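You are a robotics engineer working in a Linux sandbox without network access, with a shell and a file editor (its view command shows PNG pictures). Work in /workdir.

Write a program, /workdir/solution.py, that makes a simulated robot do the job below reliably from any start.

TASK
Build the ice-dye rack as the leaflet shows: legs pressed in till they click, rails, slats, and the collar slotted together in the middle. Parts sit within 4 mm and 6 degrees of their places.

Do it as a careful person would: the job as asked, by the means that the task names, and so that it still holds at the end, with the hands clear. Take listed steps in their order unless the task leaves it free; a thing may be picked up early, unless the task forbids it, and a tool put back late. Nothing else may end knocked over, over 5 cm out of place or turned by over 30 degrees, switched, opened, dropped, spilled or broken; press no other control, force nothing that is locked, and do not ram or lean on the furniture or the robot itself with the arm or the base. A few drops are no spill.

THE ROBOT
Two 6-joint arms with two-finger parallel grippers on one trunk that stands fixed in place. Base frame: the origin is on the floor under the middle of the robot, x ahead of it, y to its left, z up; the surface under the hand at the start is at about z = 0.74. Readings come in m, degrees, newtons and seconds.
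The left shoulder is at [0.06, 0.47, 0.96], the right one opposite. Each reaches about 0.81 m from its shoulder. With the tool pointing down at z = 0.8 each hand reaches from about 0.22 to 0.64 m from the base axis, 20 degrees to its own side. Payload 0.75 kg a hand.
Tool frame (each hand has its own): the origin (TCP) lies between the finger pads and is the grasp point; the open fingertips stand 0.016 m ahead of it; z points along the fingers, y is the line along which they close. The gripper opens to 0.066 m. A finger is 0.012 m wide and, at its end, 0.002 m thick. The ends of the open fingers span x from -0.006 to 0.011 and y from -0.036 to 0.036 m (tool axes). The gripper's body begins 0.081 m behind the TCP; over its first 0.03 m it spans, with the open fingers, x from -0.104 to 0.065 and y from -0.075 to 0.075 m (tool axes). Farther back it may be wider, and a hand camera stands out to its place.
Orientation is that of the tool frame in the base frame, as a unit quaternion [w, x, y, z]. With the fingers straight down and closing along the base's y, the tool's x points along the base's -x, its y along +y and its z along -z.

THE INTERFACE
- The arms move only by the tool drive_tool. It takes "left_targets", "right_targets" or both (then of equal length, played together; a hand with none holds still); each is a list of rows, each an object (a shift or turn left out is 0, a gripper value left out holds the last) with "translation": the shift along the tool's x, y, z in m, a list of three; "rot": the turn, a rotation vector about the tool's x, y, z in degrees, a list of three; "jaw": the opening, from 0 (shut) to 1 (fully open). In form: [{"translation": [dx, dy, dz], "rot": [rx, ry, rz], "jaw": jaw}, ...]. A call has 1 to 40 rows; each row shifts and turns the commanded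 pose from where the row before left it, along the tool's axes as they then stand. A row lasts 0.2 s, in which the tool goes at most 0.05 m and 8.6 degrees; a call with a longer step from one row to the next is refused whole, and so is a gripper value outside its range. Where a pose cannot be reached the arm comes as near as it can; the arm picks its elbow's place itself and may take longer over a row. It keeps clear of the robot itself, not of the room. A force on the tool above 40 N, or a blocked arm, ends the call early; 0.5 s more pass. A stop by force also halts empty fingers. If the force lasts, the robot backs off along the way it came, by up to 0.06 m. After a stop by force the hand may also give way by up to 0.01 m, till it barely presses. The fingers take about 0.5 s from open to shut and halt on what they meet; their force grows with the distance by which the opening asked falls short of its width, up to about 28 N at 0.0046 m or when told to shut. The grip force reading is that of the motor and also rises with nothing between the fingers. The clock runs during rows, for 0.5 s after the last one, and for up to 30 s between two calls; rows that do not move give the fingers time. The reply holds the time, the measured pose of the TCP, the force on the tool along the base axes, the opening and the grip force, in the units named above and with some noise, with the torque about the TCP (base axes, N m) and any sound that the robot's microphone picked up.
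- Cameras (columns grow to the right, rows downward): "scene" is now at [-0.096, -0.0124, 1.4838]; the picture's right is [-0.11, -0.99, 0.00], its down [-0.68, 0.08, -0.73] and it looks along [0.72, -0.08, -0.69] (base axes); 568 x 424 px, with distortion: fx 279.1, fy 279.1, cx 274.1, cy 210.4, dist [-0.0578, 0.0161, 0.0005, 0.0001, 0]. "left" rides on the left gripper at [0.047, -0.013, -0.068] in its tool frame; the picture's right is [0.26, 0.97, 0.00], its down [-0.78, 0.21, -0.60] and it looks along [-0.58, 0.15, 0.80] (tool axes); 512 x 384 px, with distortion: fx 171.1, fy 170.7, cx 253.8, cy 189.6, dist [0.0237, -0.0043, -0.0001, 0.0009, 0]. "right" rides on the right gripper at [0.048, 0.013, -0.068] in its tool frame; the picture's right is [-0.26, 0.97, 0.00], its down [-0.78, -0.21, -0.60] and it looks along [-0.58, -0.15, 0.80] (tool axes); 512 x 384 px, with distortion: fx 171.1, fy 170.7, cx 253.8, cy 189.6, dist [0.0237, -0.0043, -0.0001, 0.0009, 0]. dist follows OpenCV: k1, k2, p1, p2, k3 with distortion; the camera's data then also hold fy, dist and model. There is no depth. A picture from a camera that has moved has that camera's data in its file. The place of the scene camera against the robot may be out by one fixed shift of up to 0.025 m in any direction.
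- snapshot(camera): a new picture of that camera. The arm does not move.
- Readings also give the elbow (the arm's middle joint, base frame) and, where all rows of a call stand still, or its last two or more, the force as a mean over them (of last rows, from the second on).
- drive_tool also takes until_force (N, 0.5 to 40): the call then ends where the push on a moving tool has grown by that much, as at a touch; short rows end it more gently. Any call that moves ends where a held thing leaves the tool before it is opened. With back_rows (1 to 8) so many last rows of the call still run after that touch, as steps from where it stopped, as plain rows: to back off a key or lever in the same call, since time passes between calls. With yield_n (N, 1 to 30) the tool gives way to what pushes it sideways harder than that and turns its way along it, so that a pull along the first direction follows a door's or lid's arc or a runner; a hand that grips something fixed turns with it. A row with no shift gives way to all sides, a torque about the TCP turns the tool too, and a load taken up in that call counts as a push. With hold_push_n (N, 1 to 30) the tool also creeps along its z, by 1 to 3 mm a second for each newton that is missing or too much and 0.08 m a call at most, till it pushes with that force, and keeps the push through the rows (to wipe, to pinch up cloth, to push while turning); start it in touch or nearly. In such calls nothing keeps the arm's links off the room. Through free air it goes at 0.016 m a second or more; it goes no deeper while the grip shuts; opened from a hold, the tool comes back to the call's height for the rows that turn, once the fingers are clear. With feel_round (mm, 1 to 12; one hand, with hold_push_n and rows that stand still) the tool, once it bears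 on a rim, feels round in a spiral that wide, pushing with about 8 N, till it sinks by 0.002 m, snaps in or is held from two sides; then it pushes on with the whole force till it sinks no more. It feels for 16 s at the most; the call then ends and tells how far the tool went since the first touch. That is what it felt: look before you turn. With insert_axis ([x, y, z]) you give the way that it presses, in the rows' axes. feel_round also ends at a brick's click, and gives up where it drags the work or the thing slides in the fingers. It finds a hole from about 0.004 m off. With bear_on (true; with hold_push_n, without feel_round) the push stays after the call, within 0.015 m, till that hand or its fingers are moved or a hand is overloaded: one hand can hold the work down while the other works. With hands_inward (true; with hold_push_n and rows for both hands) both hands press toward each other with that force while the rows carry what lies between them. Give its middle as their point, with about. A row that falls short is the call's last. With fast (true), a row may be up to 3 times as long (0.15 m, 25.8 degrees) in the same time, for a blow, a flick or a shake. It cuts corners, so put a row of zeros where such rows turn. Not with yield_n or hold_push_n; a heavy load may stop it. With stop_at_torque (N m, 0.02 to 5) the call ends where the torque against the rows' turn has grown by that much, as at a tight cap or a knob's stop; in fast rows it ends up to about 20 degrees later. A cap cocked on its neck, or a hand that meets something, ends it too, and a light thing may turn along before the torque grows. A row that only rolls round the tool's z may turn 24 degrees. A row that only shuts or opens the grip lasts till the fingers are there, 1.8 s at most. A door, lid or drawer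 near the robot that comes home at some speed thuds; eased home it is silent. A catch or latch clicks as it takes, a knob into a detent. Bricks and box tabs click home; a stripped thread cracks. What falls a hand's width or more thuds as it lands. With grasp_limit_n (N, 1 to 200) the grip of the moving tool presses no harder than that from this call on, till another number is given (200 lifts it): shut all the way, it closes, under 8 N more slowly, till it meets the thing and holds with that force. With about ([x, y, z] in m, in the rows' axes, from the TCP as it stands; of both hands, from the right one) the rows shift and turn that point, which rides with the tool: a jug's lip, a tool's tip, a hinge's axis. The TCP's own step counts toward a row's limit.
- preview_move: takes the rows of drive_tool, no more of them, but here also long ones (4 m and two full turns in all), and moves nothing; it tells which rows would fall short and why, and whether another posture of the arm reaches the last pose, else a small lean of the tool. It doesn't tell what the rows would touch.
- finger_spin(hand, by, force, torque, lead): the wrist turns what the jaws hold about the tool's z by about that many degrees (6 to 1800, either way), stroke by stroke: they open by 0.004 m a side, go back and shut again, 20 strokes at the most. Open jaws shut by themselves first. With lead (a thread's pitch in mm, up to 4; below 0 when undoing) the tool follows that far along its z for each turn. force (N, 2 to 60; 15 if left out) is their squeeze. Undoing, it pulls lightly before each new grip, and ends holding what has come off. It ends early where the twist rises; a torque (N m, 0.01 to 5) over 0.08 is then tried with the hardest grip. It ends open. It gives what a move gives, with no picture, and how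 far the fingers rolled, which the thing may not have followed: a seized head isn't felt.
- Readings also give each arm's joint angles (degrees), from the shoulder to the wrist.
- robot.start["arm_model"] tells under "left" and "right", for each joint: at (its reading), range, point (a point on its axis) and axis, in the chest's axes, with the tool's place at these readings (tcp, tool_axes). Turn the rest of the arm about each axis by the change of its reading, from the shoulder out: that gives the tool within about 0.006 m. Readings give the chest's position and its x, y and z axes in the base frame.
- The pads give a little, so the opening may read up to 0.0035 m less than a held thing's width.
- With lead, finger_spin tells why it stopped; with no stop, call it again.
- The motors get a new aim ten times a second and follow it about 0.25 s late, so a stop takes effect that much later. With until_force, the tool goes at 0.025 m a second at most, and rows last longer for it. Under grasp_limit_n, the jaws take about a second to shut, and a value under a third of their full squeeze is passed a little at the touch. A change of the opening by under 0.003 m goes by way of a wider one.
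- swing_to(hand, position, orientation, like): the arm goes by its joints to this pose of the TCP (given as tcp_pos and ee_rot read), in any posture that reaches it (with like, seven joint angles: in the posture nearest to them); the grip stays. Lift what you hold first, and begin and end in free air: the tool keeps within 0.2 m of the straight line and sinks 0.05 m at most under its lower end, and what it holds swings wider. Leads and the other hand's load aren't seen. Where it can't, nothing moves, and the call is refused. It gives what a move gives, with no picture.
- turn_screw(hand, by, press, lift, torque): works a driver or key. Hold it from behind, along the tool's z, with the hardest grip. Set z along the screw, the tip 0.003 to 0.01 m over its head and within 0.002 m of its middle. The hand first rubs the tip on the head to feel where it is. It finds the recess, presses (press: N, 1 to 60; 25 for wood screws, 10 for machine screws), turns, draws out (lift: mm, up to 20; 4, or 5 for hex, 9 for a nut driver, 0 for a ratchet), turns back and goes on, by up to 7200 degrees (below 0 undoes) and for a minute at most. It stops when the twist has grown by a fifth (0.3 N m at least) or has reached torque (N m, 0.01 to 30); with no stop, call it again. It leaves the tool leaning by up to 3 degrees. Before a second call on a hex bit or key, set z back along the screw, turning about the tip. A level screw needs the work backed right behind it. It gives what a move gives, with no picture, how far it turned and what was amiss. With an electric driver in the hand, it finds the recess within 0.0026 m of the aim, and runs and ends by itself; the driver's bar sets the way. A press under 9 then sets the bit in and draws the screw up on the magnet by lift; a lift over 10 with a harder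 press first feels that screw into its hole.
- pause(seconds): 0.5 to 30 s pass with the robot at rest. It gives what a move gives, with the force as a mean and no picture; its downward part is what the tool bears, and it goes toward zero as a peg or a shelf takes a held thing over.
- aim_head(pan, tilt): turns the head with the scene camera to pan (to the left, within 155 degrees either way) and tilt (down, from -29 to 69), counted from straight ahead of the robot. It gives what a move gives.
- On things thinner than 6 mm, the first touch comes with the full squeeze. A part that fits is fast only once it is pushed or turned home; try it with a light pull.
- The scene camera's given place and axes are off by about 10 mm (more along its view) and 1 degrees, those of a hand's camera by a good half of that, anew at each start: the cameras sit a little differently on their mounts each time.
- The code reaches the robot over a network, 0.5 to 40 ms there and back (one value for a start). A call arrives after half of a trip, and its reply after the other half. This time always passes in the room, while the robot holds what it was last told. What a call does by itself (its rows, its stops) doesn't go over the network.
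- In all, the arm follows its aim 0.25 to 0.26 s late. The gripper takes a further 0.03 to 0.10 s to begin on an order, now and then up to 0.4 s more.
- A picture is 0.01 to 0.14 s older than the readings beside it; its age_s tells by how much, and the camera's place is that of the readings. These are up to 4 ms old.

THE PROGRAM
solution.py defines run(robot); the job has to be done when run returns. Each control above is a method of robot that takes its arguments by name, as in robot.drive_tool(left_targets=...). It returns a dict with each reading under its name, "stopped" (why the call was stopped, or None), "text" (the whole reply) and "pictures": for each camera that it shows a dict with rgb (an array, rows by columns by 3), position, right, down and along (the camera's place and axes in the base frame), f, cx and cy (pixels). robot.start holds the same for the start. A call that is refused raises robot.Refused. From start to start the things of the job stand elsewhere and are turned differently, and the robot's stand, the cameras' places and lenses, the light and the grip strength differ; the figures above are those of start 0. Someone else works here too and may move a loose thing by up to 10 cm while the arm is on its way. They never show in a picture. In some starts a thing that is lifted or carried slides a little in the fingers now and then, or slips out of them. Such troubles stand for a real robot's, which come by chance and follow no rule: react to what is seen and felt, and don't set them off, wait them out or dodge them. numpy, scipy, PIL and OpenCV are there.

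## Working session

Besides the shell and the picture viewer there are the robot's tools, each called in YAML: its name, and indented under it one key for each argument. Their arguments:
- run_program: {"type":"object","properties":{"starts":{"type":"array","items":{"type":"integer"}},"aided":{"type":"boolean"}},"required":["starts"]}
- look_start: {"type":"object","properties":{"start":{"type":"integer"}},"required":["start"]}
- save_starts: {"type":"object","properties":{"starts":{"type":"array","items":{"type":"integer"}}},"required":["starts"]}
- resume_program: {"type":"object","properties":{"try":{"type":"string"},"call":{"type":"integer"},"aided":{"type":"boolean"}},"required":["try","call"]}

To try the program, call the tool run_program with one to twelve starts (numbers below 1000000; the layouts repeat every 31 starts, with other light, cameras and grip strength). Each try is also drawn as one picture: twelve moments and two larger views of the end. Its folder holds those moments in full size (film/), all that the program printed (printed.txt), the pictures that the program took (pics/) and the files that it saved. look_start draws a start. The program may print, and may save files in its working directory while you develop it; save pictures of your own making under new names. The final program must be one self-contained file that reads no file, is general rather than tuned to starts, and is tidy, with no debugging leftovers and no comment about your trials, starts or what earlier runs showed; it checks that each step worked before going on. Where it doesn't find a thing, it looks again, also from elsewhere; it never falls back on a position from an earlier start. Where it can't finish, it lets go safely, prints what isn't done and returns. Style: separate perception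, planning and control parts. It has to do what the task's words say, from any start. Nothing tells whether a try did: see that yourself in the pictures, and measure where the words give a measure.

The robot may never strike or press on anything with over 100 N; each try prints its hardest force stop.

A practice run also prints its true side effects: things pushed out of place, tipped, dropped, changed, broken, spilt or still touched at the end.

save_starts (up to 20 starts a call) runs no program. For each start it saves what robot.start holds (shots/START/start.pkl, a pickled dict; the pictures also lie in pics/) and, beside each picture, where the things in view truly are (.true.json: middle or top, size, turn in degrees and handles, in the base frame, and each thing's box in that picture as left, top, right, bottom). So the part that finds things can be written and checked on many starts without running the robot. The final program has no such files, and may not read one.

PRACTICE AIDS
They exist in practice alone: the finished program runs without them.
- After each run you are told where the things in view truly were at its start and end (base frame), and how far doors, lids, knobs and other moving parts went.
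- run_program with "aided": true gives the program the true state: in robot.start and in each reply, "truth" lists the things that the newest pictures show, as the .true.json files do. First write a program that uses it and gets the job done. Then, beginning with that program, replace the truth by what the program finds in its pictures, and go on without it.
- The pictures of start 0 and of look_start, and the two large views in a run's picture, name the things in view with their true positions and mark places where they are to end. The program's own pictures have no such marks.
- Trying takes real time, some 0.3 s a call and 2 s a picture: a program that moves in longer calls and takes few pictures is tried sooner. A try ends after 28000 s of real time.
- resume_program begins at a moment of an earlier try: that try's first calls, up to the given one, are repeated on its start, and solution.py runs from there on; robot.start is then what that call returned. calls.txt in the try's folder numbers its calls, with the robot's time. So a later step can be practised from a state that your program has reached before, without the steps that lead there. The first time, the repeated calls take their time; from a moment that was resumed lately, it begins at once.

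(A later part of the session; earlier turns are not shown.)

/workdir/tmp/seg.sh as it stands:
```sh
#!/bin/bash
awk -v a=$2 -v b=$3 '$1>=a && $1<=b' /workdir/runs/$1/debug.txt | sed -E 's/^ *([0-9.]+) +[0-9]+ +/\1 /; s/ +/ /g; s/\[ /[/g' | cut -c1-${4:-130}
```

```bash
cd /workdir; tmp/seg.sh 029_start157 371 546 190 | grep -v "steer\|ANCHOR" | head -70; python3 tmp/tr.py 029_start157 sl 1 100 | tail -14
```

```text
371.7 look 64 left pa1:0.80/0.2 d[-0.3 -0.1 0.2] [0. -0.1 -0. ] sl12:0.81/0.9 d[0.3 0.1 0.1] [0.1 -0.1 -0.1] sl10:0.96/0.9 ra3:0.87/0.4 ra2:0.82/0.5 le17:0.44/0.2 bad sl11:0.96/0.4
371.7 < release = 
371.7 ACCEPT? sl12 [0.2 1.4 -0. ] 1.4 mm 0.1 deg
371.7 < move = True
371.7 > move plan c1.8 sl14 l[site [25.6 0. 13. ] lean 15 open 34 c1.3] -> l[site [25.6 0. 13. ] lean 15 open 23 c0.4] seat(slat 0 0)
371.7 > take sl14 l[site [25.6 0. 13. ] lean 15 open 34 c1.3]
376.3 look 65 left sl14:0.99/0.9 d[0.1 -0.1 0. ] [0.1 0.1 -0. ] pa1:0.87/0.3 d[0.1 0. 0.7] [0.1 0.1 -0. ] le20:0.92/0.4 ra3:0.94/0.2
377.7 look 66 left sl14:0.98/0.8 d[-0.1 0.2 0. ] [-0. -0. 0.] pa1:0.79/0.1 d[-0. 0.1 -0.1] [-0. -0. 0.]
381.5 < grip left 0 = 11.1
381.5 < take = True
383.2 < move = True
383.2 > search
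384.2 STOPPED stopped in row 3 (left hand): the held thing left the tool; the commanded pose is now the measured one
384.2 > recover
386.2 < grip left 12 = 11.9
388.2 < grip right 77.6 = 65.6
388.2 > search
392.9 look 67 left bo0:0.88/0.3 d[1.1 -0.8 0. ] [0. -0. 0.2] pa1:0.73/0.1 d[1.4 -0.6 0.1] [0. -0. 0.1] ra3:0.85/0.1 sl13:0.98/1.0 le20:0.89/0.4
395.4 look 68 scene bo0:0.75/1.0 pa1:0.69/0.6 ra2:0.70/0.8 ra3:0.73/0.9 lo4:0.91/1.0 lo5:0.90/1.0 sh7:0.83/1.0 sh8:0.88/1.0 sl10:0.96/1.0 sl11:0.97/1.0 sl12:0.96/1.0 sl13:0.96/1.0
398.3 look 69 left bo0:0.73/0.3 d[-0.3 0.3 -0.2] [0. -0.1 -0. ] pa1:0.78/0.1 d[-0.3 0.1 -0.2] [0. -0.1 -0.1] ra3:0.81/0.1 sl13:0.98/1.0 le20:0.89/0.4
405.5 look 70 right bo0:0.93/0.2 d[0.6 -0.5 -0.8] [0.1 0. 0. ] pa1:0.87/0.6 d[0.6 -0.6 -0.7] [0.2 0. 0. ] ra2:0.87/0.6 ra3:0.86/0.2 lo5:0.91/0.5 sl10:0.97/0.5 sl11:0.93/0.2 sl12:0.98/0.8 le1
409.8 look 71 right bo0:0.81/0.3 d[0.5 0.3 1.9] [0. 0.2 0. ] pa1:0.67/0.2 d[0.6 0.3 1.8] [0. 0.2 0. ] ra2:0.89/0.3 lo4:0.94/0.8 lo5:0.93/0.8 sh7:0.80/0.2 sh8:0.94/1.0
413.9 look 72 right bo0:0.59/0.3 d[0.7 0.7 -1.1] [-0.2 0. -0. ] lo4:0.80/0.3 sh7:0.91/1.0 sh8:0.93/0.5
417.6 look 73 right bo0:0.78/0.1 d[0.3 -0.6 0.7] [0.1 0.1 0.1] sh7:0.88/1.0 sh8:0.94/0.9
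421.4 look 74 right bo0:0.85/0.4 d[0.4 -1.2 -0.8] [0.1 -0.1 0. ] pa1:0.76/0.6 d[0.5 -1.3 -0.6] [0.1 -0.1 0. ] ra2:0.88/0.8 lo4:0.90/0.7 lo5:0.92/0.4 sh7:0.95/0.8 sh8:0.91/0.8 sl10:0.93/0.4 s
423.9 look 75 right bo0:0.82/0.3 d[-0.3 0.1 0.8] [-0. 0. -0.1] pa1:0.68/0.3 d[-0.2 0.2 0.8] [-0. 0. -0.1] ra2:0.91/0.5 ra3:0.76/0.7 lo5:0.94/0.6 sl10:0.96/0.8 sl11:0.97/0.9 sl12:0.96/1.0 le2
432.1 look 76 left bo0:0.94/0.6 d[0.5 0.6 -0.2] [0.1 -0.1 -0.1] pa1:0.78/0.6 d[0.6 0.6 -0.3] [0.1 -0.1 -0.1] ra3:0.86/0.6 sl11:0.95/0.5 sl13:0.99/1.0 le20:0.92/0.4
435.6 look 77 left bo0:0.91/0.3 d[-0. -0.5 -0.2] [0. -0.1 -0. ] pa1:0.80/0.3 d[0. -0.3 -0.2] [0. -0.1 -0. ] ra3:0.84/0.3 sl10:0.95/0.2 sl11:0.87/0.1 sl13:0.99/0.9 le17:0.88/0.3 le20:0.89/0.3
438.2 look 78 left bo0:0.88/0.2 d[0.2 0.1 0.2] [-0. 0.1 0.1] pa1:0.85/0.1 d[0.2 0.1 0.2] [-0. 0.1 0. ]
441.3 look 79 left bo0:0.92/0.4 d[-0.2 0.8 -0.4] [-0. -0. -0.1] ra3:0.92/0.1 sl13:0.99/1.0
441.3 < search = True
441.3 > review 4
445.2 look 80 left bo0:0.84/0.3 d[0.8 -0.6 0.2] [0. 0.1 0. ] pa1:0.82/0.4 d[0.8 -0.6 0.2] [0. 0.1 0. ] ra2:0.84/0.6 ra3:0.84/0.6 lo5:0.87/0.1 sl10:0.98/0.8 sl11:0.98/0.7 sl12:0.98/0.8 le18:0
451.9 look 81 right bo0:0.88/0.3 d[0.4 0.9 -0.6] [-0. 0. 0.] pa1:0.81/0.7 d[0.4 0.8 -0.6] [-0. 0. 0.] ra2:0.81/0.6 ra3:0.84/0.5 lo5:0.92/0.3 sl10:0.97/0.6 sl11:0.97/0.7 sl12:0.98/0.7 le20:0.
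451.9 > move plan c3.3 sl13 l[site [25.6 0. 13. ] askew lean 15 open 23 c1.5] -> l[site [25.6 0. 13. ] askew lean 15 open 23 c0.4] seat(slat 0 0)
455.9 > take sl13 l[site [25.6 0. 13. ] askew lean 15 open 23 c1.5]
457.8 look 82 left sl13:0.99/0.9 d[-0.3 -0.8 -0.1] [0.2 -0.1 -0. ]
459.2 look 83 left sl13:0.91/0.8 bad d[-0.1 0.1 0.2] [0.1 -0.1 0.1]
463.9 < grip left 0 = 11.1
463.9 < take = True
465.8 > deliver sl13 seat(slat 0 0)
465.8 > lower sl13 l[site [25.3 0. 13.3] lean 15 open 23 c0.4] seat(slat 0 0) [0. 0. 0. -0. 0. 0.]
469.9 look 84 left pa1:0.84/0.3 d[0.4 0.1 -0.3] [-0.1 0. 0. ] sl12:0.95/0.5 sl11:0.98/0.6 sl10:0.98/0.5 ra3:0.82/0.2 ra2:0.83/0.4
471.1 look 85 left pa1:0.79/0.3 d[-0.1 -0.1 0.1] [0. -0. 0.] sl12:0.95/0.4 d[-0.1 -0.1 0.2] [-0.2 0. -0. ] ra3:0.78/0.2 sl11:0.90/0.5 sl10:0.97/0.5 ra2:0.86/0.3
478.4 DESCENDED True h -0.5 beside 0.7 []
478.4 < lower = True
478.4 > release sl13 l[site [25.3 0. 13.3] lean 15 open 23 c0.4] seat(slat 0 0)
480.2 < grip left 23 = 23
482.6 look 86 left pa1:0.91/0.2 d[-0. 0.2 0.1] [0. 0. -0.1] sl13:0.89/0.8 bad d[-0.2 -0.2 0.1] [-0.1 -0. -0.3] sl10:0.97/0.4 sl12:0.99/0.8 sl11:0.98/0.7 ra3:0.79/0.4 ra2:0.84/0.4
482.6 < release = 
482.6 ACCEPT? sl13 [0.4 1. -0. ] 1.1 mm 0.3 deg
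482.6 > confirm sl13 seat(slat 0 0) 0.4
482.6 > inspect sl13 2
487.5 look 87 left bo0:0.61/0.3 d[0.8 -0.3 0.3] [0. 0.1 0.1] pa1:0.85/0.4 d[1. -0.3 0.3] [0. 0.1 0.1] ra2:0.87/0.5 ra3:0.82/0.6 lo5:0.88/0.1 sl10:0.98/0.7 sl11:0.98/0.6 sl12:0.98/0.8 sl13:0.
494.2 look 88 right bo0:0.89/0.3 d[0.2 0.2 0. ] [-0. 0. 0.] pa1:0.80/0.6 d[0.2 0.1 0. ] [-0. 0. 0.] ra2:0.88/0.6 ra3:0.82/0.5 lo5:0.92/0.3 sl10:0.96/0.6 sl11:0.98/0.7 sl12:0.98/0.7 sl13:0.98
494.2 < move = True
494.2 > rethink
494.2 > search
497.5 look 89 scene bo0:0.74/1.0 pa1:0.65/0.6 ra2:0.79/0.8 ra3:0.85/0.8 lo4:0.90/1.0 lo5:0.89/1.0 sh7:0.85/1.0 sh8:0.88/1.0 sl10:0.96/1.0 sl11:0.97/1.0 sl12:0.96/1.0 sl13:0.96/1.0 le20:0.68/
501.5 look 90 left bo0:0.81/0.4 d[-0. 0.2 -0.7] [-0.1 -0. 0. ] pa1:0.76/0.4 d[-0. 0.3 -0.7] [-0.1 -0. 0. ] ra2:0.87/0.5 ra3:0.90/0.3 lo4:0.96/0.9 lo5:0.95/1.0 sl11:0.98/0.6 sl12:0.89/0.1 sl1
508.6 look 91 right bo0:0.66/0.5 d[0.3 -1.6 -0.1] [0.1 0. 0.1] ra2:0.89/0.5 lo4:0.93/1.0 lo5:0.89/0.9 sh7:0.93/1.0 sh8:0.80/0.7
511.7 look 92 right bo0:0.58/0.2 d[0.6 -0.1 -0.3] [-0.1 -0. 0. ] sh7:0.85/1.0 sh8:0.88/1.0
516.8 look 93 right bo0:0.89/0.3 d[0.7 0.3 -0.4] [-0. 0.1 -0. ] sh8:0.93/0.7
521.4 look 94 right bo0:0.76/0.3 d[0.6 -0.4 -0.4] [0.1 -0.1 -0. ] pa1:0.88/0.1 d[0.6 -0.5 -0.3] [0.1 -0.1 -0. ] lo4:0.93/1.0 lo5:0.95/0.6 sh7:0.87/0.6 sh8:0.77/0.6
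525.3 look 95 right bo0:0.90/0.3 d[0.2 -0.9 0.1] [-0. -0.1 0.1] pa1:0.79/0.4 d[0.2 -1. 0.2] [0. -0.1 0.1] ra2:0.78/0.5 ra3:0.87/0.6 lo5:0.93/0.7 sl10:0.95/0.4 sl11:0.98/0.9 sl12:0.98/1.0 sl1
531.2 look 96 left bo0:0.74/0.3 d[-0.4 0.3 0.7] [0.1 0.1 -0.1] pa1:0.79/0.3 d[-0.5 0.3 0.6] [0.1 0.1 -0. ] ra3:0.87/0.5 sl11:0.96/0.3 sl12:0.81/0.1 sl13:0.97/0.4 le20:0.85/0.2
534.7 look 97 left bo0:0.89/0.3 d[-0.1 -0.3 -0.3] [0.1 -0. -0.1] pa1:0.97/0.1 d[-0.1 -0.3 -0.3] [0.1 -0. -0.1] ra3:0.77/0.3 sl10:0.93/0.2 sl12:0.97/0.4 sl13:0.96/0.3 sl14:0.99/1.0
534.7 < search = True
534.7 < rethink = True
534.7 > review 4
1 7.0 sl[  37.7 -441.4  -15. ] y95.0 t0 sl[-109.6 -367.    -2. ] y121.0 t3 sl[ 154.4 -252.3  -15. ] y2.0 t0 sl[ -97.2 -274.7    0. ] y100.0 t0 sl[ -84.4 -208.5    0. ] y91.0 t0
52 291.8 sl[ 73.    2.3 124. ] y-1.0 t1
53 293.7 sl[74.   0.3 98. ] y-1.0 t1
54 305.6 sl[72.   0.3 69. ] y0.0 t0
57 328.1 sl[-73.1   2.7 120. ] y0.0 t0
58 330.0 sl[-70.    0.8  98. ] y0.0 t0
59 342.1 sl[-73.    0.7  69. ] y0.0 t0
62 358.9 sl[-35.    2.4 123. ] y0.0 t1
63 360.1 sl[-35.    2.4  98. ] y0.0 t1
64 371.7 sl[-36.   -0.6  69. ] y0.0 t0
67 392.9 sl[ 170.3 -242.1  -15. ] y1.0 t0
84 469.9 sl[ -1.   1. 126.] y0.0 t2
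85 471.1 sl[ -0.   2. 100.] y0.0 t2
86 482.6 sl[-1. -0. 69.] y0.0 t0
```

```bash
cd /workdir; tmp/seg.sh 029_start173 668 724 150 | grep -v "ANCHOR" | head -70; grep -n "look" runs/029_start173/debug.txt | awk '$2>660 && $2<790 {printf "%s@%s ",$5,$2}'; echo; python3 tmp/tr.py 029_start173 sh,lo 108 135
```

```text
668.5 steer z873.8 err [0.5 0.4 2. ] [0.2 -0. -0.1] F [0.6 1.7 2.6]
669.2 steer z873.2 err [1.3 0.1 -0.4] [-0.1 -0.6 0.3] F [2. 5.4 9.1]
669.2 DESCENDED True h -1.8 beside 1.8 []
669.2 < lower = True
669.2 > release sh7 r[site [5.6 0. 17.6] lean 31 open 32 c0.1] seat(short wall 66 0)
670.9 < grip right 32 = 31.8
673.5 look 108 right pa1:0.80/0.3 d[0.8 0.3 0.2] [0.1 0.1 -0. ] sh7:0.97/1.0 d[0.5 -0.1 -0.4] [-0.2 -0. -0.1] lo5:0.67/0.4 bad lo4:0.90/1.0 sl13:0.90/
673.5 < release = 
673.5 ACCEPT? sh7 [0.3 -0.9 0.1] 1.0 mm 0.3 deg
673.5 < move = True
673.5 > move plan c0.0 sh8 r[site [-13. 0. 18.] lean 0 open 32 c0.0] -> r[site [-13. 0. 18.] lean 0 open 32 c0.0] seat(short wall -66 0)
673.5 > take sh8 r[site [-13. 0. 18.] lean 0 open 32 c0.0]
680.4 look 109 right sh8:0.86/1.0 d[0.5 -0.5 0.4] [0. 0.1 0. ]
682.6 look 110 right sh8:0.87/1.0 d[-0. -0.2 -0. ] [-0. -0.1 0. ]
683.4 steer z806.7 err [-0.5 0.1 0.1] [0.3 0. -0.3] F [-0.1 -1. 3.2]
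684.1 steer z800.7 err [-2.2 -1.9 -2.3] [-0.4 0.6 -0.2] F [-3. -0.2 2.8]
684.8 steer z793.4 err [1. -1. 0.9] [0. -0.3 -0.4] F [1.8 -0.6 1.3]
685.6 steer z788.4 err [0.8 -0.5 0.5] [0. -0.2 -0.1] F [2. 0.6 2.4]
686.3 steer z786.7 err [0.4 -0.2 0.5] [0. -0.3 -0.1] F [2.7 -0.2 3.1]
687.2 < grip right 0 = 8.9
687.2 < take = True
689.0 > deliver sh8 seat(short wall -66 0)
689.0 > lower sh8 r[site [-12.8 0. 18. ] lean -0 open 32 c0.0] seat(short wall -66 0) [-0. 0. -0. -0. 0. 0.]
691.7 look 111 right pa1:0.67/0.1 d[1.5 0.5 0.4] [0. 0.2 -0.1] sh8:0.93/0.4 d[-0.5 0.1 0.1] [-0.1 -1.4 -0.5] lo5:0.87/0.8 lo4:0.93/0.6 sl10:0.83/0.6 s
693.1 look 112 right pa1:0.87/0.2 d[-0.3 0.3 -0.2] [0. -0. 0.] lo5:0.89/0.7 d[-0.3 0.4 -0.3] [0. -0. 0.] lo4:0.93/0.5 sl10:0.86/0.6 sl14:0.62/0.4 sl11
694.0 steer z932.7 err [-0.3 0.4 -0.6] [0.1 0.1 0. ] F [0.2 -0.5 1.2]
694.7 steer z929.0 err [0.5 0.8 0.7] [0.3 -0. 0. ] F [0.9 0.7 1.9]
695.5 steer z926.0 err [0.1 -0.5 -0.3] [0.1 -0. -0. ] F [1.6 0.2 2.5]
696.2 steer z922.7 err [-0.2 -0.4 0.3] [0. -0. -0.] F [0.7 1. 1.9]
696.9 steer z919.7 err [0.2 -0.3 -0.4] [0. -0. -0.] F [1.5 0.6 2.1]
697.6 steer z917.7 err [0.4 -0.1 -0.2] [0. -0. 0.] F [1. 0.5 1.8]
698.4 steer z914.5 err [0.1 -0. 0.5] [0. -0. -0.1] F [1.3 0.8 3.2]
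699.2 steer z911.5 err [0.1 -0.4 -0.8] [0. -0. -0.] F [-0.3 -0.6 2.5]
700.0 steer z907.7 err [-0.1 -0.8 -0. ] [-0.3 0.1 -0. ] F [1.8 1.5 1.6]
700.7 steer z904.7 err [0.4 -0.1 -0.2] [-0.3 -0. -0. ] F [2.1 0.7 2.3]
701.4 steer z901.5 err [0.6 -0.1 0.1] [-0.3 -0. 0. ] F [1.6 0.9 1.7]
702.3 steer z898.5 err [-0.7 0.1 -1.2] [-0.2 0.1 0. ] F [2.3 1.3 1.8]
703.1 steer z894.3 err [-0.8 1.1 0.4] [0.3 0.1 0.1] F [1.2 0.6 1.2]
703.8 steer z891.3 err [-0.9 1.1 1.2] [0.4 0. 0.1] F [0.7 1.1 3. ]
704.5 steer z888.3 err [0. 0.8 4.1] [0.4 -0.2 -0.1] F [1.1 1. 7.9]
705.5 bear 2 moved [0.6 0.2 -0.6] F [4.2 2.6 13.3]
706.4 bear 4 moved [-0.1 -0. -0.1] F [2.4 1.4 12.1]
706.4 DESCENDED False h 17.1 beside 1.5 []
708.7 < lower = False
708.7 > lower sh8 r[site [-12.9 0. 18.4] lean 1 open 32 c0.0] seat(short wall -66 0) [0. -0. -0. -0. 0. 0.]
710.0 look 113 right pa1:0.80/0.1 d[0.3 0.1 0. ] [-0. -0. 0.1] sh8:0.92/0.3 d[0.1 0. 0.2] [0.2 1.4 -0.2] lo5:0.85/0.8 lo4:0.93/0.6 sl10:0.80/0.7 sl14:
711.5 look 114 right pa1:0.79/0.2 d[-0.5 -0.1 -0.3] [-0. 0. 0.] lo5:0.90/0.7 d[-0.6 0. -0.4] [0. 0. 0.] lo4:0.92/0.5 sl14:0.88/0.4 sl11:0.93/0.6 bad s
712.4 steer z925.0 err [0.2 -1. -4. ] [-0.2 0.3 -0.1] F [3.8 2.6 2.2]
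713.2 steer z918.0 err [0.4 0.1 1.4] [0.1 -0.1 -0.1] F [3.1 2.3 2.1]
713.9 steer z917.5 err [-0. -0.1 -0.5] [0.1 0.1 -0.1] F [2.7 2.7 0.7]
714.6 steer z914.0 err [0.4 0.5 1.9] [0.2 -0.2 -0.1] F [2.2 2.1 1.3]
715.4 steer z911.0 err [-0.2 -0.2 1. ] [0.1 -0.2 -0. ] F [3.1 1.8 2.1]
716.2 steer z908.0 err [0. -0.1 1.6] [0.1 -0.3 -0. ] F [-4.8 -3. -1. ]
716.9 steer z905.0 err [0.1 0.4 3.1] [-0. -0.3 0. ] F [0.9 0.8 1.8]
717.6 steer z902.0 err [-0.1 0.4 2.2] [-0. -0.3 0. ] F [1.3 1.3 2. ]
718.4 steer z899.0 err [-0.8 1. 0.8] [-0. 0.2 0. ] F [-0.2 0.5 2.6]
719.1 steer z896.0 err [-0.3 0.6 0.4] [-0. 0.1 0.1] F [0.5 1.2 2.6]
719.9 steer z893.0 err [0.5 0.9 -0.6] [-0. 0.1 0.1] F [0.9 1.6 2.5]
720.8 steer z889.4 err [1.9 0.9 2.4] [0.2 -0.2 0.1] F [4.2 3.3 11.3]
721.7 bear 2 moved [-2.1 -2.2 -5.4] F [1.8 1.6 2.3]
722.6 bear 4 moved [-0.3 0.3 -0.7] F [0.9 0.8 4. ]
722.6 DESCENDED False h 11.1 beside 1.3 []
108@673.5 109@680.4 110@682.6 111@691.7 112@693.1 113@710.0 114@711.5 115@726.5 116@728.0 117@744.2 118@745.6 119@763.5 120@772.1 121@777.0 122@780.1 123@784.9 124@788.5 
108 673.5 lo[ -0.2 -45.   95. ] y0.0 t0 sh[297.5 143.2   8. ] y91.0 t0 lo[-0.8 47.  95. ] y0.0 t0 sh[-67.    1.8  95. ] y90.0 t0
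111 691.7 sh[ 65.    2.1 180. ] y90.0 t0
112 693.1 sh[ 64.   -0.9 157. ] y90.0 t1
113 710.0 sh[ 65.    1.1 180. ] y89.0 t3
114 711.5 sh[ 67.    0.2 147. ] y89.0 t6
115 726.5 lo[  2.8 -47.  147. ] y-1.0 t1 sh[ 68.   -0.8 176. ] y89.0 t8 lo[  4.2  45.1 158. ] y-1.0 t8 sh[-62.   -1.1 149. ] y89.0 t4
116 728.0 lo[  6.8 -43.9 116. ] y-1.0 t6 sh[ 72.    0.3 151. ] y89.0 t2 lo[  8.2  47.1 137. ] y-1.0 t8 sh[-58.   2. 123.] y89.0 t8
117 744.2 lo[  3.7 -41.9  95. ] y0.0 t0 sh[ 69.1  -2.8 181. ] y89.0 t6 lo[ 5.2 48.1 95. ] y-2.0 t0 sh[-61.1   3.9  95. ] y89.0 t1
118 745.6 sh[ 71.1  -3.8 155. ] y88.0 t1
119 763.5 sh[226.4 -19.1  54. ] y46.0 t0
120 772.1 sh[224.3 -17.1   8. ] y46.0 t0
128 809.1 sh[-65.    1.9  95. ] y91.0 t0
```

```bash
cd /workdir && wc -l src/*.py && cat mk.sh && grep -n "_on_table" -A22 src/f_sight.py | head -90
```

```text
   129 src/a_geom.py
   297 src/b_shapes.py
   127 src/c_kin.py
   231 src/d_view.py
   210 src/e_belief.py
   457 src/f_sight.py
   526 src/g_plan.py
   137 src/h_control.py
   315 src/i_skills.py
   303 src/j_job.py
    50 src/xlib.py
    31 src/xlib2.py
   120 src/z_debug.py
  2933 total
#!/bin/bash
# usage: mk.sh [extra files...]  -> solution.py
cat src/[a-w]_*.py "$@" > solution.py && python3 -c "import ast;ast.parse(open('solution.py').read())"
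253:                best = max((m for m in matches if self._credible(m, evidence * free) and self._on_table(kind, m.pose[:3, 3])),
254-                           key=lambda m: m.rank, default=None)
255-                if best:
256-                    break
257-            if best is None:
258-                return
259-            lost = [part for part in belief.of_kind(kind) if part.lost]
260-            self._adopt(min(lost, key=lambda p: 0.15 if p.local is None else norm(belief.pose(p)[:3, 3] - best.pose[:3, 3])), best)
261-
262-    def _adopt(self, part, match):
263-        """Starts a part afresh from a find; only its resting height and level count as known beforehand."""
264-        if part is self.belief.pan and part.local is not None and match.pose[:3, 0] @ part.local[:3, 0] < 0:
265-            match.start, match.pose = (T @ flat_pose(0, 0, 0, math.pi) for T in (match.start, match.pose))
266-        upright_leg = part.kind == 'leg' and match.start[2, 2] > 0.9
267-        self.belief.put(part, match.start, match.doubt + spread(np.array([150, 150, 0]), EZ * 20 * (not upright_leg)))
268-        self._accept(part, match)
269-        part.lost, part.sightings, part.seat, self.matches[part] = False, 1, None, match
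270-
271-    def _other_posture(self, part, tracked):
272-        """A fresh fit of the part, resting on any side, if that is clearly better than the tracked fit."""
273-        T = self.belief.pose(part)
274-        long_axis = T[:3, 0] if part.kind != 'leg' else T[:3, 2] if abs(T[2, 2]) < 0.7 else T[:3, 3] - self.camera[:3, 3]
275-        postures = self._postures(part.kind, T[:3, 3], math.atan2(long_axis[1], long_axis[0]))
--
324:    def _on_table(self, kind, points):
325-        """Whether points lie where a part of that kind can be: on the table, and not behind the leaflet."""
326-        if self.belief.board.lost:
327-            return np.ones(np.shape(points)[:-1], bool)
328-        x, y, _ = np.moveaxis(apply(inv(self.belief.pose(self.belief.board)), points), -1, 0)
329-        if kind == 'pan':
330-            return (np.abs(x) < 0.12) & (np.abs(y) < 0.3)
331-        return (x > -0.196) & (x < np.where(np.abs(y) < 0.21, 0.205, 0.3)) & (y > -0.58) & (y < 0.53)
332-
333-    def _postures(self, kind, centre, yaw):
334-        """The ways in which a part may rest where the line of sight through centre meets its support."""
335-        eye, belief = self.camera[:3, 3], self.belief
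336-        supports = [BOARD_TOP if kind in ('board', 'pan') else BOARD_TOP - 2 * MM]
337-        for part in belief.parts:
338-            if part.seat is not None and not part.lost and part.kind in ('rail', 'slat', 'long wall'):
339-                top = belief.pose(part)[2, 3] + part.shape.half[2]
340-                spot = eye + (centre - eye) * (top + 0.01 - eye[2]) / (centre[2] - eye[2])
341-                if norm(spot[:2] - belief.pose(belief.pan)[:2, 3]) < 0.15 and min(abs(top - z) for z in supports) > 0.01:
342-                    supports.append(top)
343-        for support, R in itertools.product(supports, RESTING[kind]):
344-            height = support + np.abs(R[2]) @ SHAPES[kind].half * (kind != 'board')
345-            yield pose(eye + (centre - eye) * (height - eye[2]) / (centre[2] - eye[2]), rot(EZ * yaw) @ R)
346-
--
404:        best *= self._on_table(kind, grid)
405-        for centre in tried:
406-            best[np.linalg.norm(grid - centre, axis=2) < 0.012] = 0
407-        for _ in range(9):
408-            index = np.unravel_index(best.argmax(), best.shape)
409-            if best[index] < (0.03 if large else 0.16):
410-                return
411-            yield grid[index], heading[index]
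412-            offset = (grid - grid[index]) @ rot(EZ * heading[index])
413-            best[(np.abs(offset[..., 0]) < 0.6 * SHAPES[kind].half.max()) & (np.abs(offset[..., 1]) < 0.016)] = 0
414-
415-
416-@functools.lru_cache(maxsize=None)
417-def bar_kernels(kind, yaw, cell):
418-    """Averaging kernels for the inside of a part seen from above and for a band around it."""
419-    length, width, band = {'board': (170, 410, 20), 'pan': (135, 100, 15), 'leg': (26, 8, 10), 'slat': (90, 6, 10)}.get(
420-        kind, (SHAPES[kind].half[0] / MM, 12, 0))
421-    steps = np.arange(-1.0, 1.001, 1 / math.ceil(math.hypot(length + 20, width + 20) * MM / cell))
422-    x, y = np.meshgrid(*[steps * (len(steps) // 2) * cell / MM] * 2)
423-    along, across = np.abs(x * math.cos(yaw) + y * math.sin(yaw)), np.abs(y * math.cos(yaw) - x * math.sin(yaw))
424-    outside = np.maximum(along - length, across - width)
425-    inner = ramp(outside, 1.5, -1.5) * (outside > -max(20, 2 * band))
426-    outer = (outside > 3) & (along < length + max(band, 12) + 3) & (across < width + band + 3 * (band > 0))
```

```bash
cd /workdir && cat src/j_job.py
```

```text
# ======================================================================================
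# The job
# ======================================================================================
class Builder:
    """Does one move at a time, each chosen from what is known to be done so far."""
    SURVEY = [(0.34, 0.30, 0.96, 0, 0), (0.50, 0.31, 0.94, 0, 15), (0.44, 0.08, 0.94, 20, 15)]
    TABLE_POINTS = [(0.32, 0.0), (0.33, -0.3), (0.5, -0.5), (0.68, -0.32), (0.5, -0.25), (0.66, 0.0), (0.48, 0.0),
                    (0.33, 0.3), (0.5, 0.25), (0.68, 0.3), (0.5, 0.45)]
    TOLERANCE = {'rail': (2.4, 1.6), 'slat': (2.0, 1.2), 'long wall': (1.8, 2.0), 'short wall': (2.6, 2.5)}  # mm, degrees
    MOVES, SEARCHES = 150, 3

    def __init__(self, robot):
        self.robot, self.belief = robot, Belief(robot.start)
        self.eyes, self.planner, self.motion = Eyes(robot, self.belief), Planner(self.belief), Motion(robot, self.belief)
        self.skills = Skills(self.belief, self.eyes, self.planner, self.motion)
        self.seats = leaflet_seats(self.belief.pan)
        self.rng = np.random.default_rng(0)
        self.surveyed = self.reviewed = self.pan_goal = None
        self.pan_moves = self.rethinks = 0
        self.redone, self.losses = collections.Counter(), collections.Counter()

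    def build(self):
        """A stop, or a calculation that has no answer, ends the move at hand but not the job."""
        for _ in range(self.MOVES):
            try:
                if not self.next_move():
                    return
            except (Stopped, ValueError):
                self.reviewed = None
                with contextlib.suppress(Stopped):
                    self.skills.recover()

    def next_move(self):
        """Does the next thing that is due. Returns False when nothing is left that can be done."""
        belief, seats = self.belief, self.open_seats()
        step = seats[0].step if seats else None
        doubtful = [part for part in belief.parts if part.seat and not self.in_place(part, part.seat, 2.0)]
        if not self.surveyed:
            self.survey()
        elif belief.held():
            self.put_down(belief.held())
        elif self.motion.pops:
            self.unclick(self.motion.pops.pop())
        elif doubtful:
            self.confirm(doubtful[0], doubtful[0].seat, 2.0)
        elif belief.board.lost or any(part.lost and part.local is not None for part in belief.parts) or belief.pan.lost:
            return self.search()
        elif self.reviewed != (step,) and step != self.seats[0].step:
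            self.review(step)
        elif seats:
            return (self.arrange_pan() or self.clear_rack(seats[0]) or self.free_shut_in(seats) or any(map(self.space_walls, seats))
                    or self.fill([seat for seat in seats if seat.step == step]) or self.rethink())
        else:
            return False
        return True

    def open_seats(self):
        taken = [part.seat for part in self.belief.parts]
        return [seat for seat in self.seats if seat not in taken]

    # ---- finding the parts ---------------------------------------------------------
    def survey(self):
        """A look from the head, then closer ones from both hands, which also show how each arm is off."""
        motion, eyes = self.motion, self.eyes
        self.robot.aim_head(pan=0, tilt=50)
        for hand in HANDS:
            motion.anchor(hand)
        self.skills.park(*HANDS)
        eyes.sweep('scene', COUNTS)
        for place in self.SURVEY:
            for group in [HANDS] if place[1] > 0.2 else [HANDS[:1], HANDS[1:]]:
                goals = {hand: tool_pose(hand, *(place if hand in group else Skills.PARKED)) for hand in HANDS}
                motion.follow({hand: [motion.joints(hand, T)] for hand, T in goals.items()}, FULL_OPENING, rest=2)
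                for hand, data in [(hand, eyes.shoot(hand)) for hand in group]:
                    eyes.study(hand, data, self.belief.parts, list(COUNTS)[1:])
        self.surveyed = True
        self.search()

    def search(self):
        """Looks for missing parts where they were last seen, from the head, and then all over the table."""
        belief = self.belief
        lost = [part for part in belief.parts[1:] if part.lost and part.local is not None]
        last_seen = [belief.pose(part)[:3, 3] for part in lost]
        self.losses.update(lost)
        elusive = [part for part in lost if self.losses[part] % 2 == 0 and part is not belief.pan]
        for part in elusive:
            belief.mislay(part)
        for point in last_seen + [None] + last_seen + [np.array([x, y, BOARD_TOP]) for x, y in self.TABLE_POINTS]:
            if not belief.missing():
                break
            if point is None:
                self.skills.park(*HANDS)
                self.eyes.sweep('scene', belief.missing())
            else:
                views = list(itertools.islice(self.planner.viewpoints(point, 0.24), 3))
                for hand, T in views and [views[self.rng.integers(len(views)) if belief.vain_searches or elusive else 0]]:
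                    self.skills.visit(hand, T)
                    self.eyes.sweep(hand, belief.missing())
        for part in belief.parts[2:]:
            if part.lost:
                belief.forget(part)
        belief.vain_searches = belief.vain_searches + 1 if belief.missing() else 0
        return not (belief.pan.lost or belief.board.lost) or belief.vain_searches < self.SEARCHES

    def rethink(self):
        """With no move at hand, looks at everything afresh and allows for moving the pan again."""
        self.rethinks += 1
        if self.rethinks > self.SEARCHES:
            return False
        for part in self.belief.loose(self.open_seats()[0].kind):
            self.belief.loosen(part, self.belief.wander(part))
            self.inspect(part)
        self.pan_moves, self.reviewed = 0, None
        return self.search()

    # ---- checking ------------------------------------------------------------------
    def in_place(self, part, seat, grace=0.0):
        """Whether a part is believed to sit in its seat. A leg has clicked, which is proof enough.

        The marks are well inside what is allowed; they come nearer to it for a seat that has been done over.
        """
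        if part.kind == 'leg':
            return True
        shift, turn = self.planner.off_seat(part, seat)
        marks = np.minimum(np.add(self.TOLERANCE[part.kind], (grace, grace / 2)), 3.1) + 0.25 * self.redone[seat]
        return not part.lost and shift < min(3.6, marks[0]) * MM and turn < min(5, marks[1]) * DEG

    def unclick(self, point):
        """A pop was heard with a hand at point: the nearest leg no longer counts as pressed in."""
        legs = [leg for leg in self.belief.of_kind('leg') if leg.seat]
        for leg in sorted(legs, key=lambda leg: norm(self.belief.pose(leg)[:3, 3] - point))[:1]:
            leg.seat = None
            self.belief.attach(leg, None)
            self.belief.loosen(leg, self.belief.wander(leg))
            self.inspect(leg)

    def inspect(self, part, sides=1):
        """Looks at a part till it has shown well from so many sides, trying two more at the most."""
        for hand, T in itertools.islice(self.planner.viewpoints(self.belief.pose(part)[:3, 3], 0.2), sides + 2):
            self.skills.visit(hand, T)
            match = self.eyes.sweep(hand).matches.get(part)
            sides -= bool(match and match.clear and match.seen > 0.35)
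            if not sides:
                return

    def confirm(self, part, seat, grace):
        """Takes a fresh look at a part that seems to be off its seat, and acts if it is."""
        belief = self.belief
        if part.lost:
            belief.shift(part, belief.pose(seat.base) @ seat.nearest(part.local))
        belief.loosen(part, belief.wander(part))
        belief.pin(part, seat.base, seat.nearest(part.local), seat.grip() / 100)
        self.inspect(part, 2)
        if self.planner.off_seat(part, seat)[1] < self.TOLERANCE[part.kind][1] * DEG:
            belief.pin(part, seat.base, seat.nearest(part.local), seat.grip())
        if not self.in_place(part, seat, grace):
            self.reseat(part, seat)

    def reseat(self, part, seat):
        """Eases a part into its seat if it is near enough; otherwise it counts as loose from now on."""
        belief, planner = self.belief, self.planner
        self.redone[seat] += 1
        easy = planner.can_ease(part, seat) and self.redone[seat] % 4
        plan = planner.direct(part, planner.spots(part), Seat(part.kind, belief.pose(part))) if easy else NO_PLAN
        if not plan.pick:
            part.seat = None
            belief.attach(part, None)
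        elif way := self.skills.ease_in(part, plan.pick, seat):
            self.accept(part, seat, self.skills.release(part, way, seat))

    def review(self, step):
        """Looks the rack over from two sides before the next step is begun."""
        belief = self.belief
        built = [part for part in belief.parts if part.seat]
        for part in built:
            if part.kind != 'leg':
                belief.loosen(part, 0.01 * belief.wander(part))
        top = max(belief.pose(part)[2, 3] for part in built)
        for hand, T in itertools.islice(self.planner.viewpoints(np.r_[belief.pose(belief.pan)[:2, 3], top], 0.21), 2):
            self.skills.visit(hand, T)
            self.eyes.sweep(hand)
        self.reviewed = (step,)

    # ---- building ------------------------------------------------------------------
    def arrange_pan(self):
        """Brings the pan within easy reach, first clearing its way. Returns whether that took a move."""
        belief, planner, pan = self.belief, self.planner, self.belief.pan
        if self.pan_moves == 0:
            self.pan_goal = planner.pan_place(self.open_seats())
        self.pan_moves += 1
        if self.pan_goal is not None and self.pan_moves < 12 and differs(belief.pose(pan), self.pan_goal, 14, 180):
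            lane = np.vstack([apply(T, pan.shape.corners) for T in (belief.pose(pan), self.pan_goal)])
            for part in planner.in_the_way(self.pan_goal):
                if self.move(planner.aside(part, planner.spots(part), belief.pose(part)[:2, 3], [lane])):
                    return True
            plan = planner.direct(pan, planner.spots(pan), Seat('pan', self.pan_goal))
            if plan.pick:
                self.skills.drag_pan(plan)
                self.inspect(pan)
                return True
        self.pan_goal = None
        return False

    def clear_rack(self, seat):
        """Sets aside the topmost thing on the rack that isn't due yet. Returns whether there was one."""
        belief, planner = self.belief, self.planner
        early = [part for part in belief.things() if part.seat and part.seat.step > seat.step]
        early += [part for part in belief.loose() if part.kind != seat.kind and planner.over_pan(part)]
        early.sort(key=lambda part: (-belief.pose(part)[2, 3] - 0.01 * (part.kind == 'short wall')))
        return any(self.move(planner.aside(part, planner.spots(part), belief.pose(part)[:2, 3])) for part in early)

    def free_shut_in(self, seats):
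        """Fetches a part that the growing rack would shut in. Returns whether there was one."""
        belief, planner = self.belief, self.planner
        for part in planner.shut_in(seats):
            if self.move(planner.aside(part, planner.spots(part), (0.38, math.copysign(0.33, belief.pose(part)[1, 3])))):
                return True
        return False

    def space_walls(self, seat):
        """Rights a long wall if the two stand too wide or narrow for this seat. Returns whether that took a move."""
        excess = {wall: abs(slot[0]) / MM - 46 for wall, slot in self.planner.slots(seat).items()}
        if len(excess) < 2 or abs(sum(excess.values())) < 2.4 + 0.5 * sum(self.redone[wall.seat] for wall in excess):
            return False
        wall = max(excess, key=lambda wall: abs(excess[wall]))
        self.reseat(wall, wall.seat)
        return True

    def fill(self, seats):
        """Fills one of the seats: with a part that lies on the rack if there is one, else the farthest seat first."""
        belief, planner = self.belief, self.planner
        loose = belief.loose(seats[0].kind)
        for parts, order in (([part for part in loose if planner.over_pan(part)], 1), (loose, -1)):
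            if parts:
                middle = np.mean([belief.pose(part)[:3, 3] for part in parts], 0)
                for seat in sorted(seats, key=lambda seat: order * norm(planner.goal(seat)[:3, 3] - middle)):
                    if self.move(planner.choose(parts, seat)):
                        return True
        return any(self.move(planner.make_room(part)) for part in loose)

    def move(self, plan):
        """Carries a plan out as far as it goes; next time, other grasps are preferred. Returns False if there is no plan."""
        if plan.pick:
            self.planner.mishaps[plan.part, plan.pick.grasp] += 0.3
            if self.skills.pick_up(plan.part, plan.pick):
                self.deliver(plan.part, plan.seat)
            if plan.part.lost:
                self.reviewed = None
        return bool(plan.pick)

    def deliver(self, part, seat):
        """Takes the held part to a seat, by way of the other hand if need be, and lets go of it there."""
        skills, misses = self.skills, 0
        for _ in range(7):
            plan = self.planner.transfer(part, skills.holding(part), seat) if skills.still_held(part) else NO_PLAN
            if not plan.pick or misses == (2 if part.kind == 'slat' else 4) or self.belief.pan.lost and seat.base:
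                return
            if plan.taker:
                skills.hand_over(part, plan)
                continue
            offset = self.rng.normal(size=6) * (MM, MM, 0, 0, 0, 0.4 * DEG) * (misses > 1)
            if skills.lower(part, plan.place, seat, offset):
                view = skills.release(part, plan.place, seat)
                return self.accept(part, seat, view) if seat.base else None
            misses += 1
            self.belief.loosen(self.belief.pan, 0.03 * self.belief.wander(self.belief.pan))
            self.belief.loosen(part, 0.2 * self.belief.wander(part))

    def accept(self, part, seat, view):
        """Has a part that was just let go of confirmed, unless it is plainly seen to sit well."""
        match = view.matches.get(part)
        if part.kind != 'leg' and not (match and match.good and self.in_place(part, seat)):
            self.confirm(part, seat, 0.4)
        if not self.open_seats():
            self.reviewed = None

    def put_down(self, part):
        """Sets a held part down on a free place."""
        plan = self.planner.aside(part, self.skills.holding(part), self.belief.pose(part)[:2, 3])
        if plan.pick:
            self.deliver(part, plan.seat)
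        if self.belief.held():
            self.skills.let_go(part)

    def finish(self):
        """Lets go, takes the hands clear, and says what isn't done."""
        with contextlib.suppress(Stopped):
            if self.belief.held():
                self.put_down(self.belief.held())
            self.skills.park(*HANDS)
        undone = collections.Counter(seat.kind for seat in self.open_seats())
        print('Not done: ' + ', '.join(f'{count} x {kind}' for kind, count in undone.items()) if undone else 'The rack is built.')


def run(robot):
    builder = Builder(robot)
    try:
        builder.build()
    except Exception as error:
        print(f'Cannot go on: {error!r}')
    builder.finish()
```

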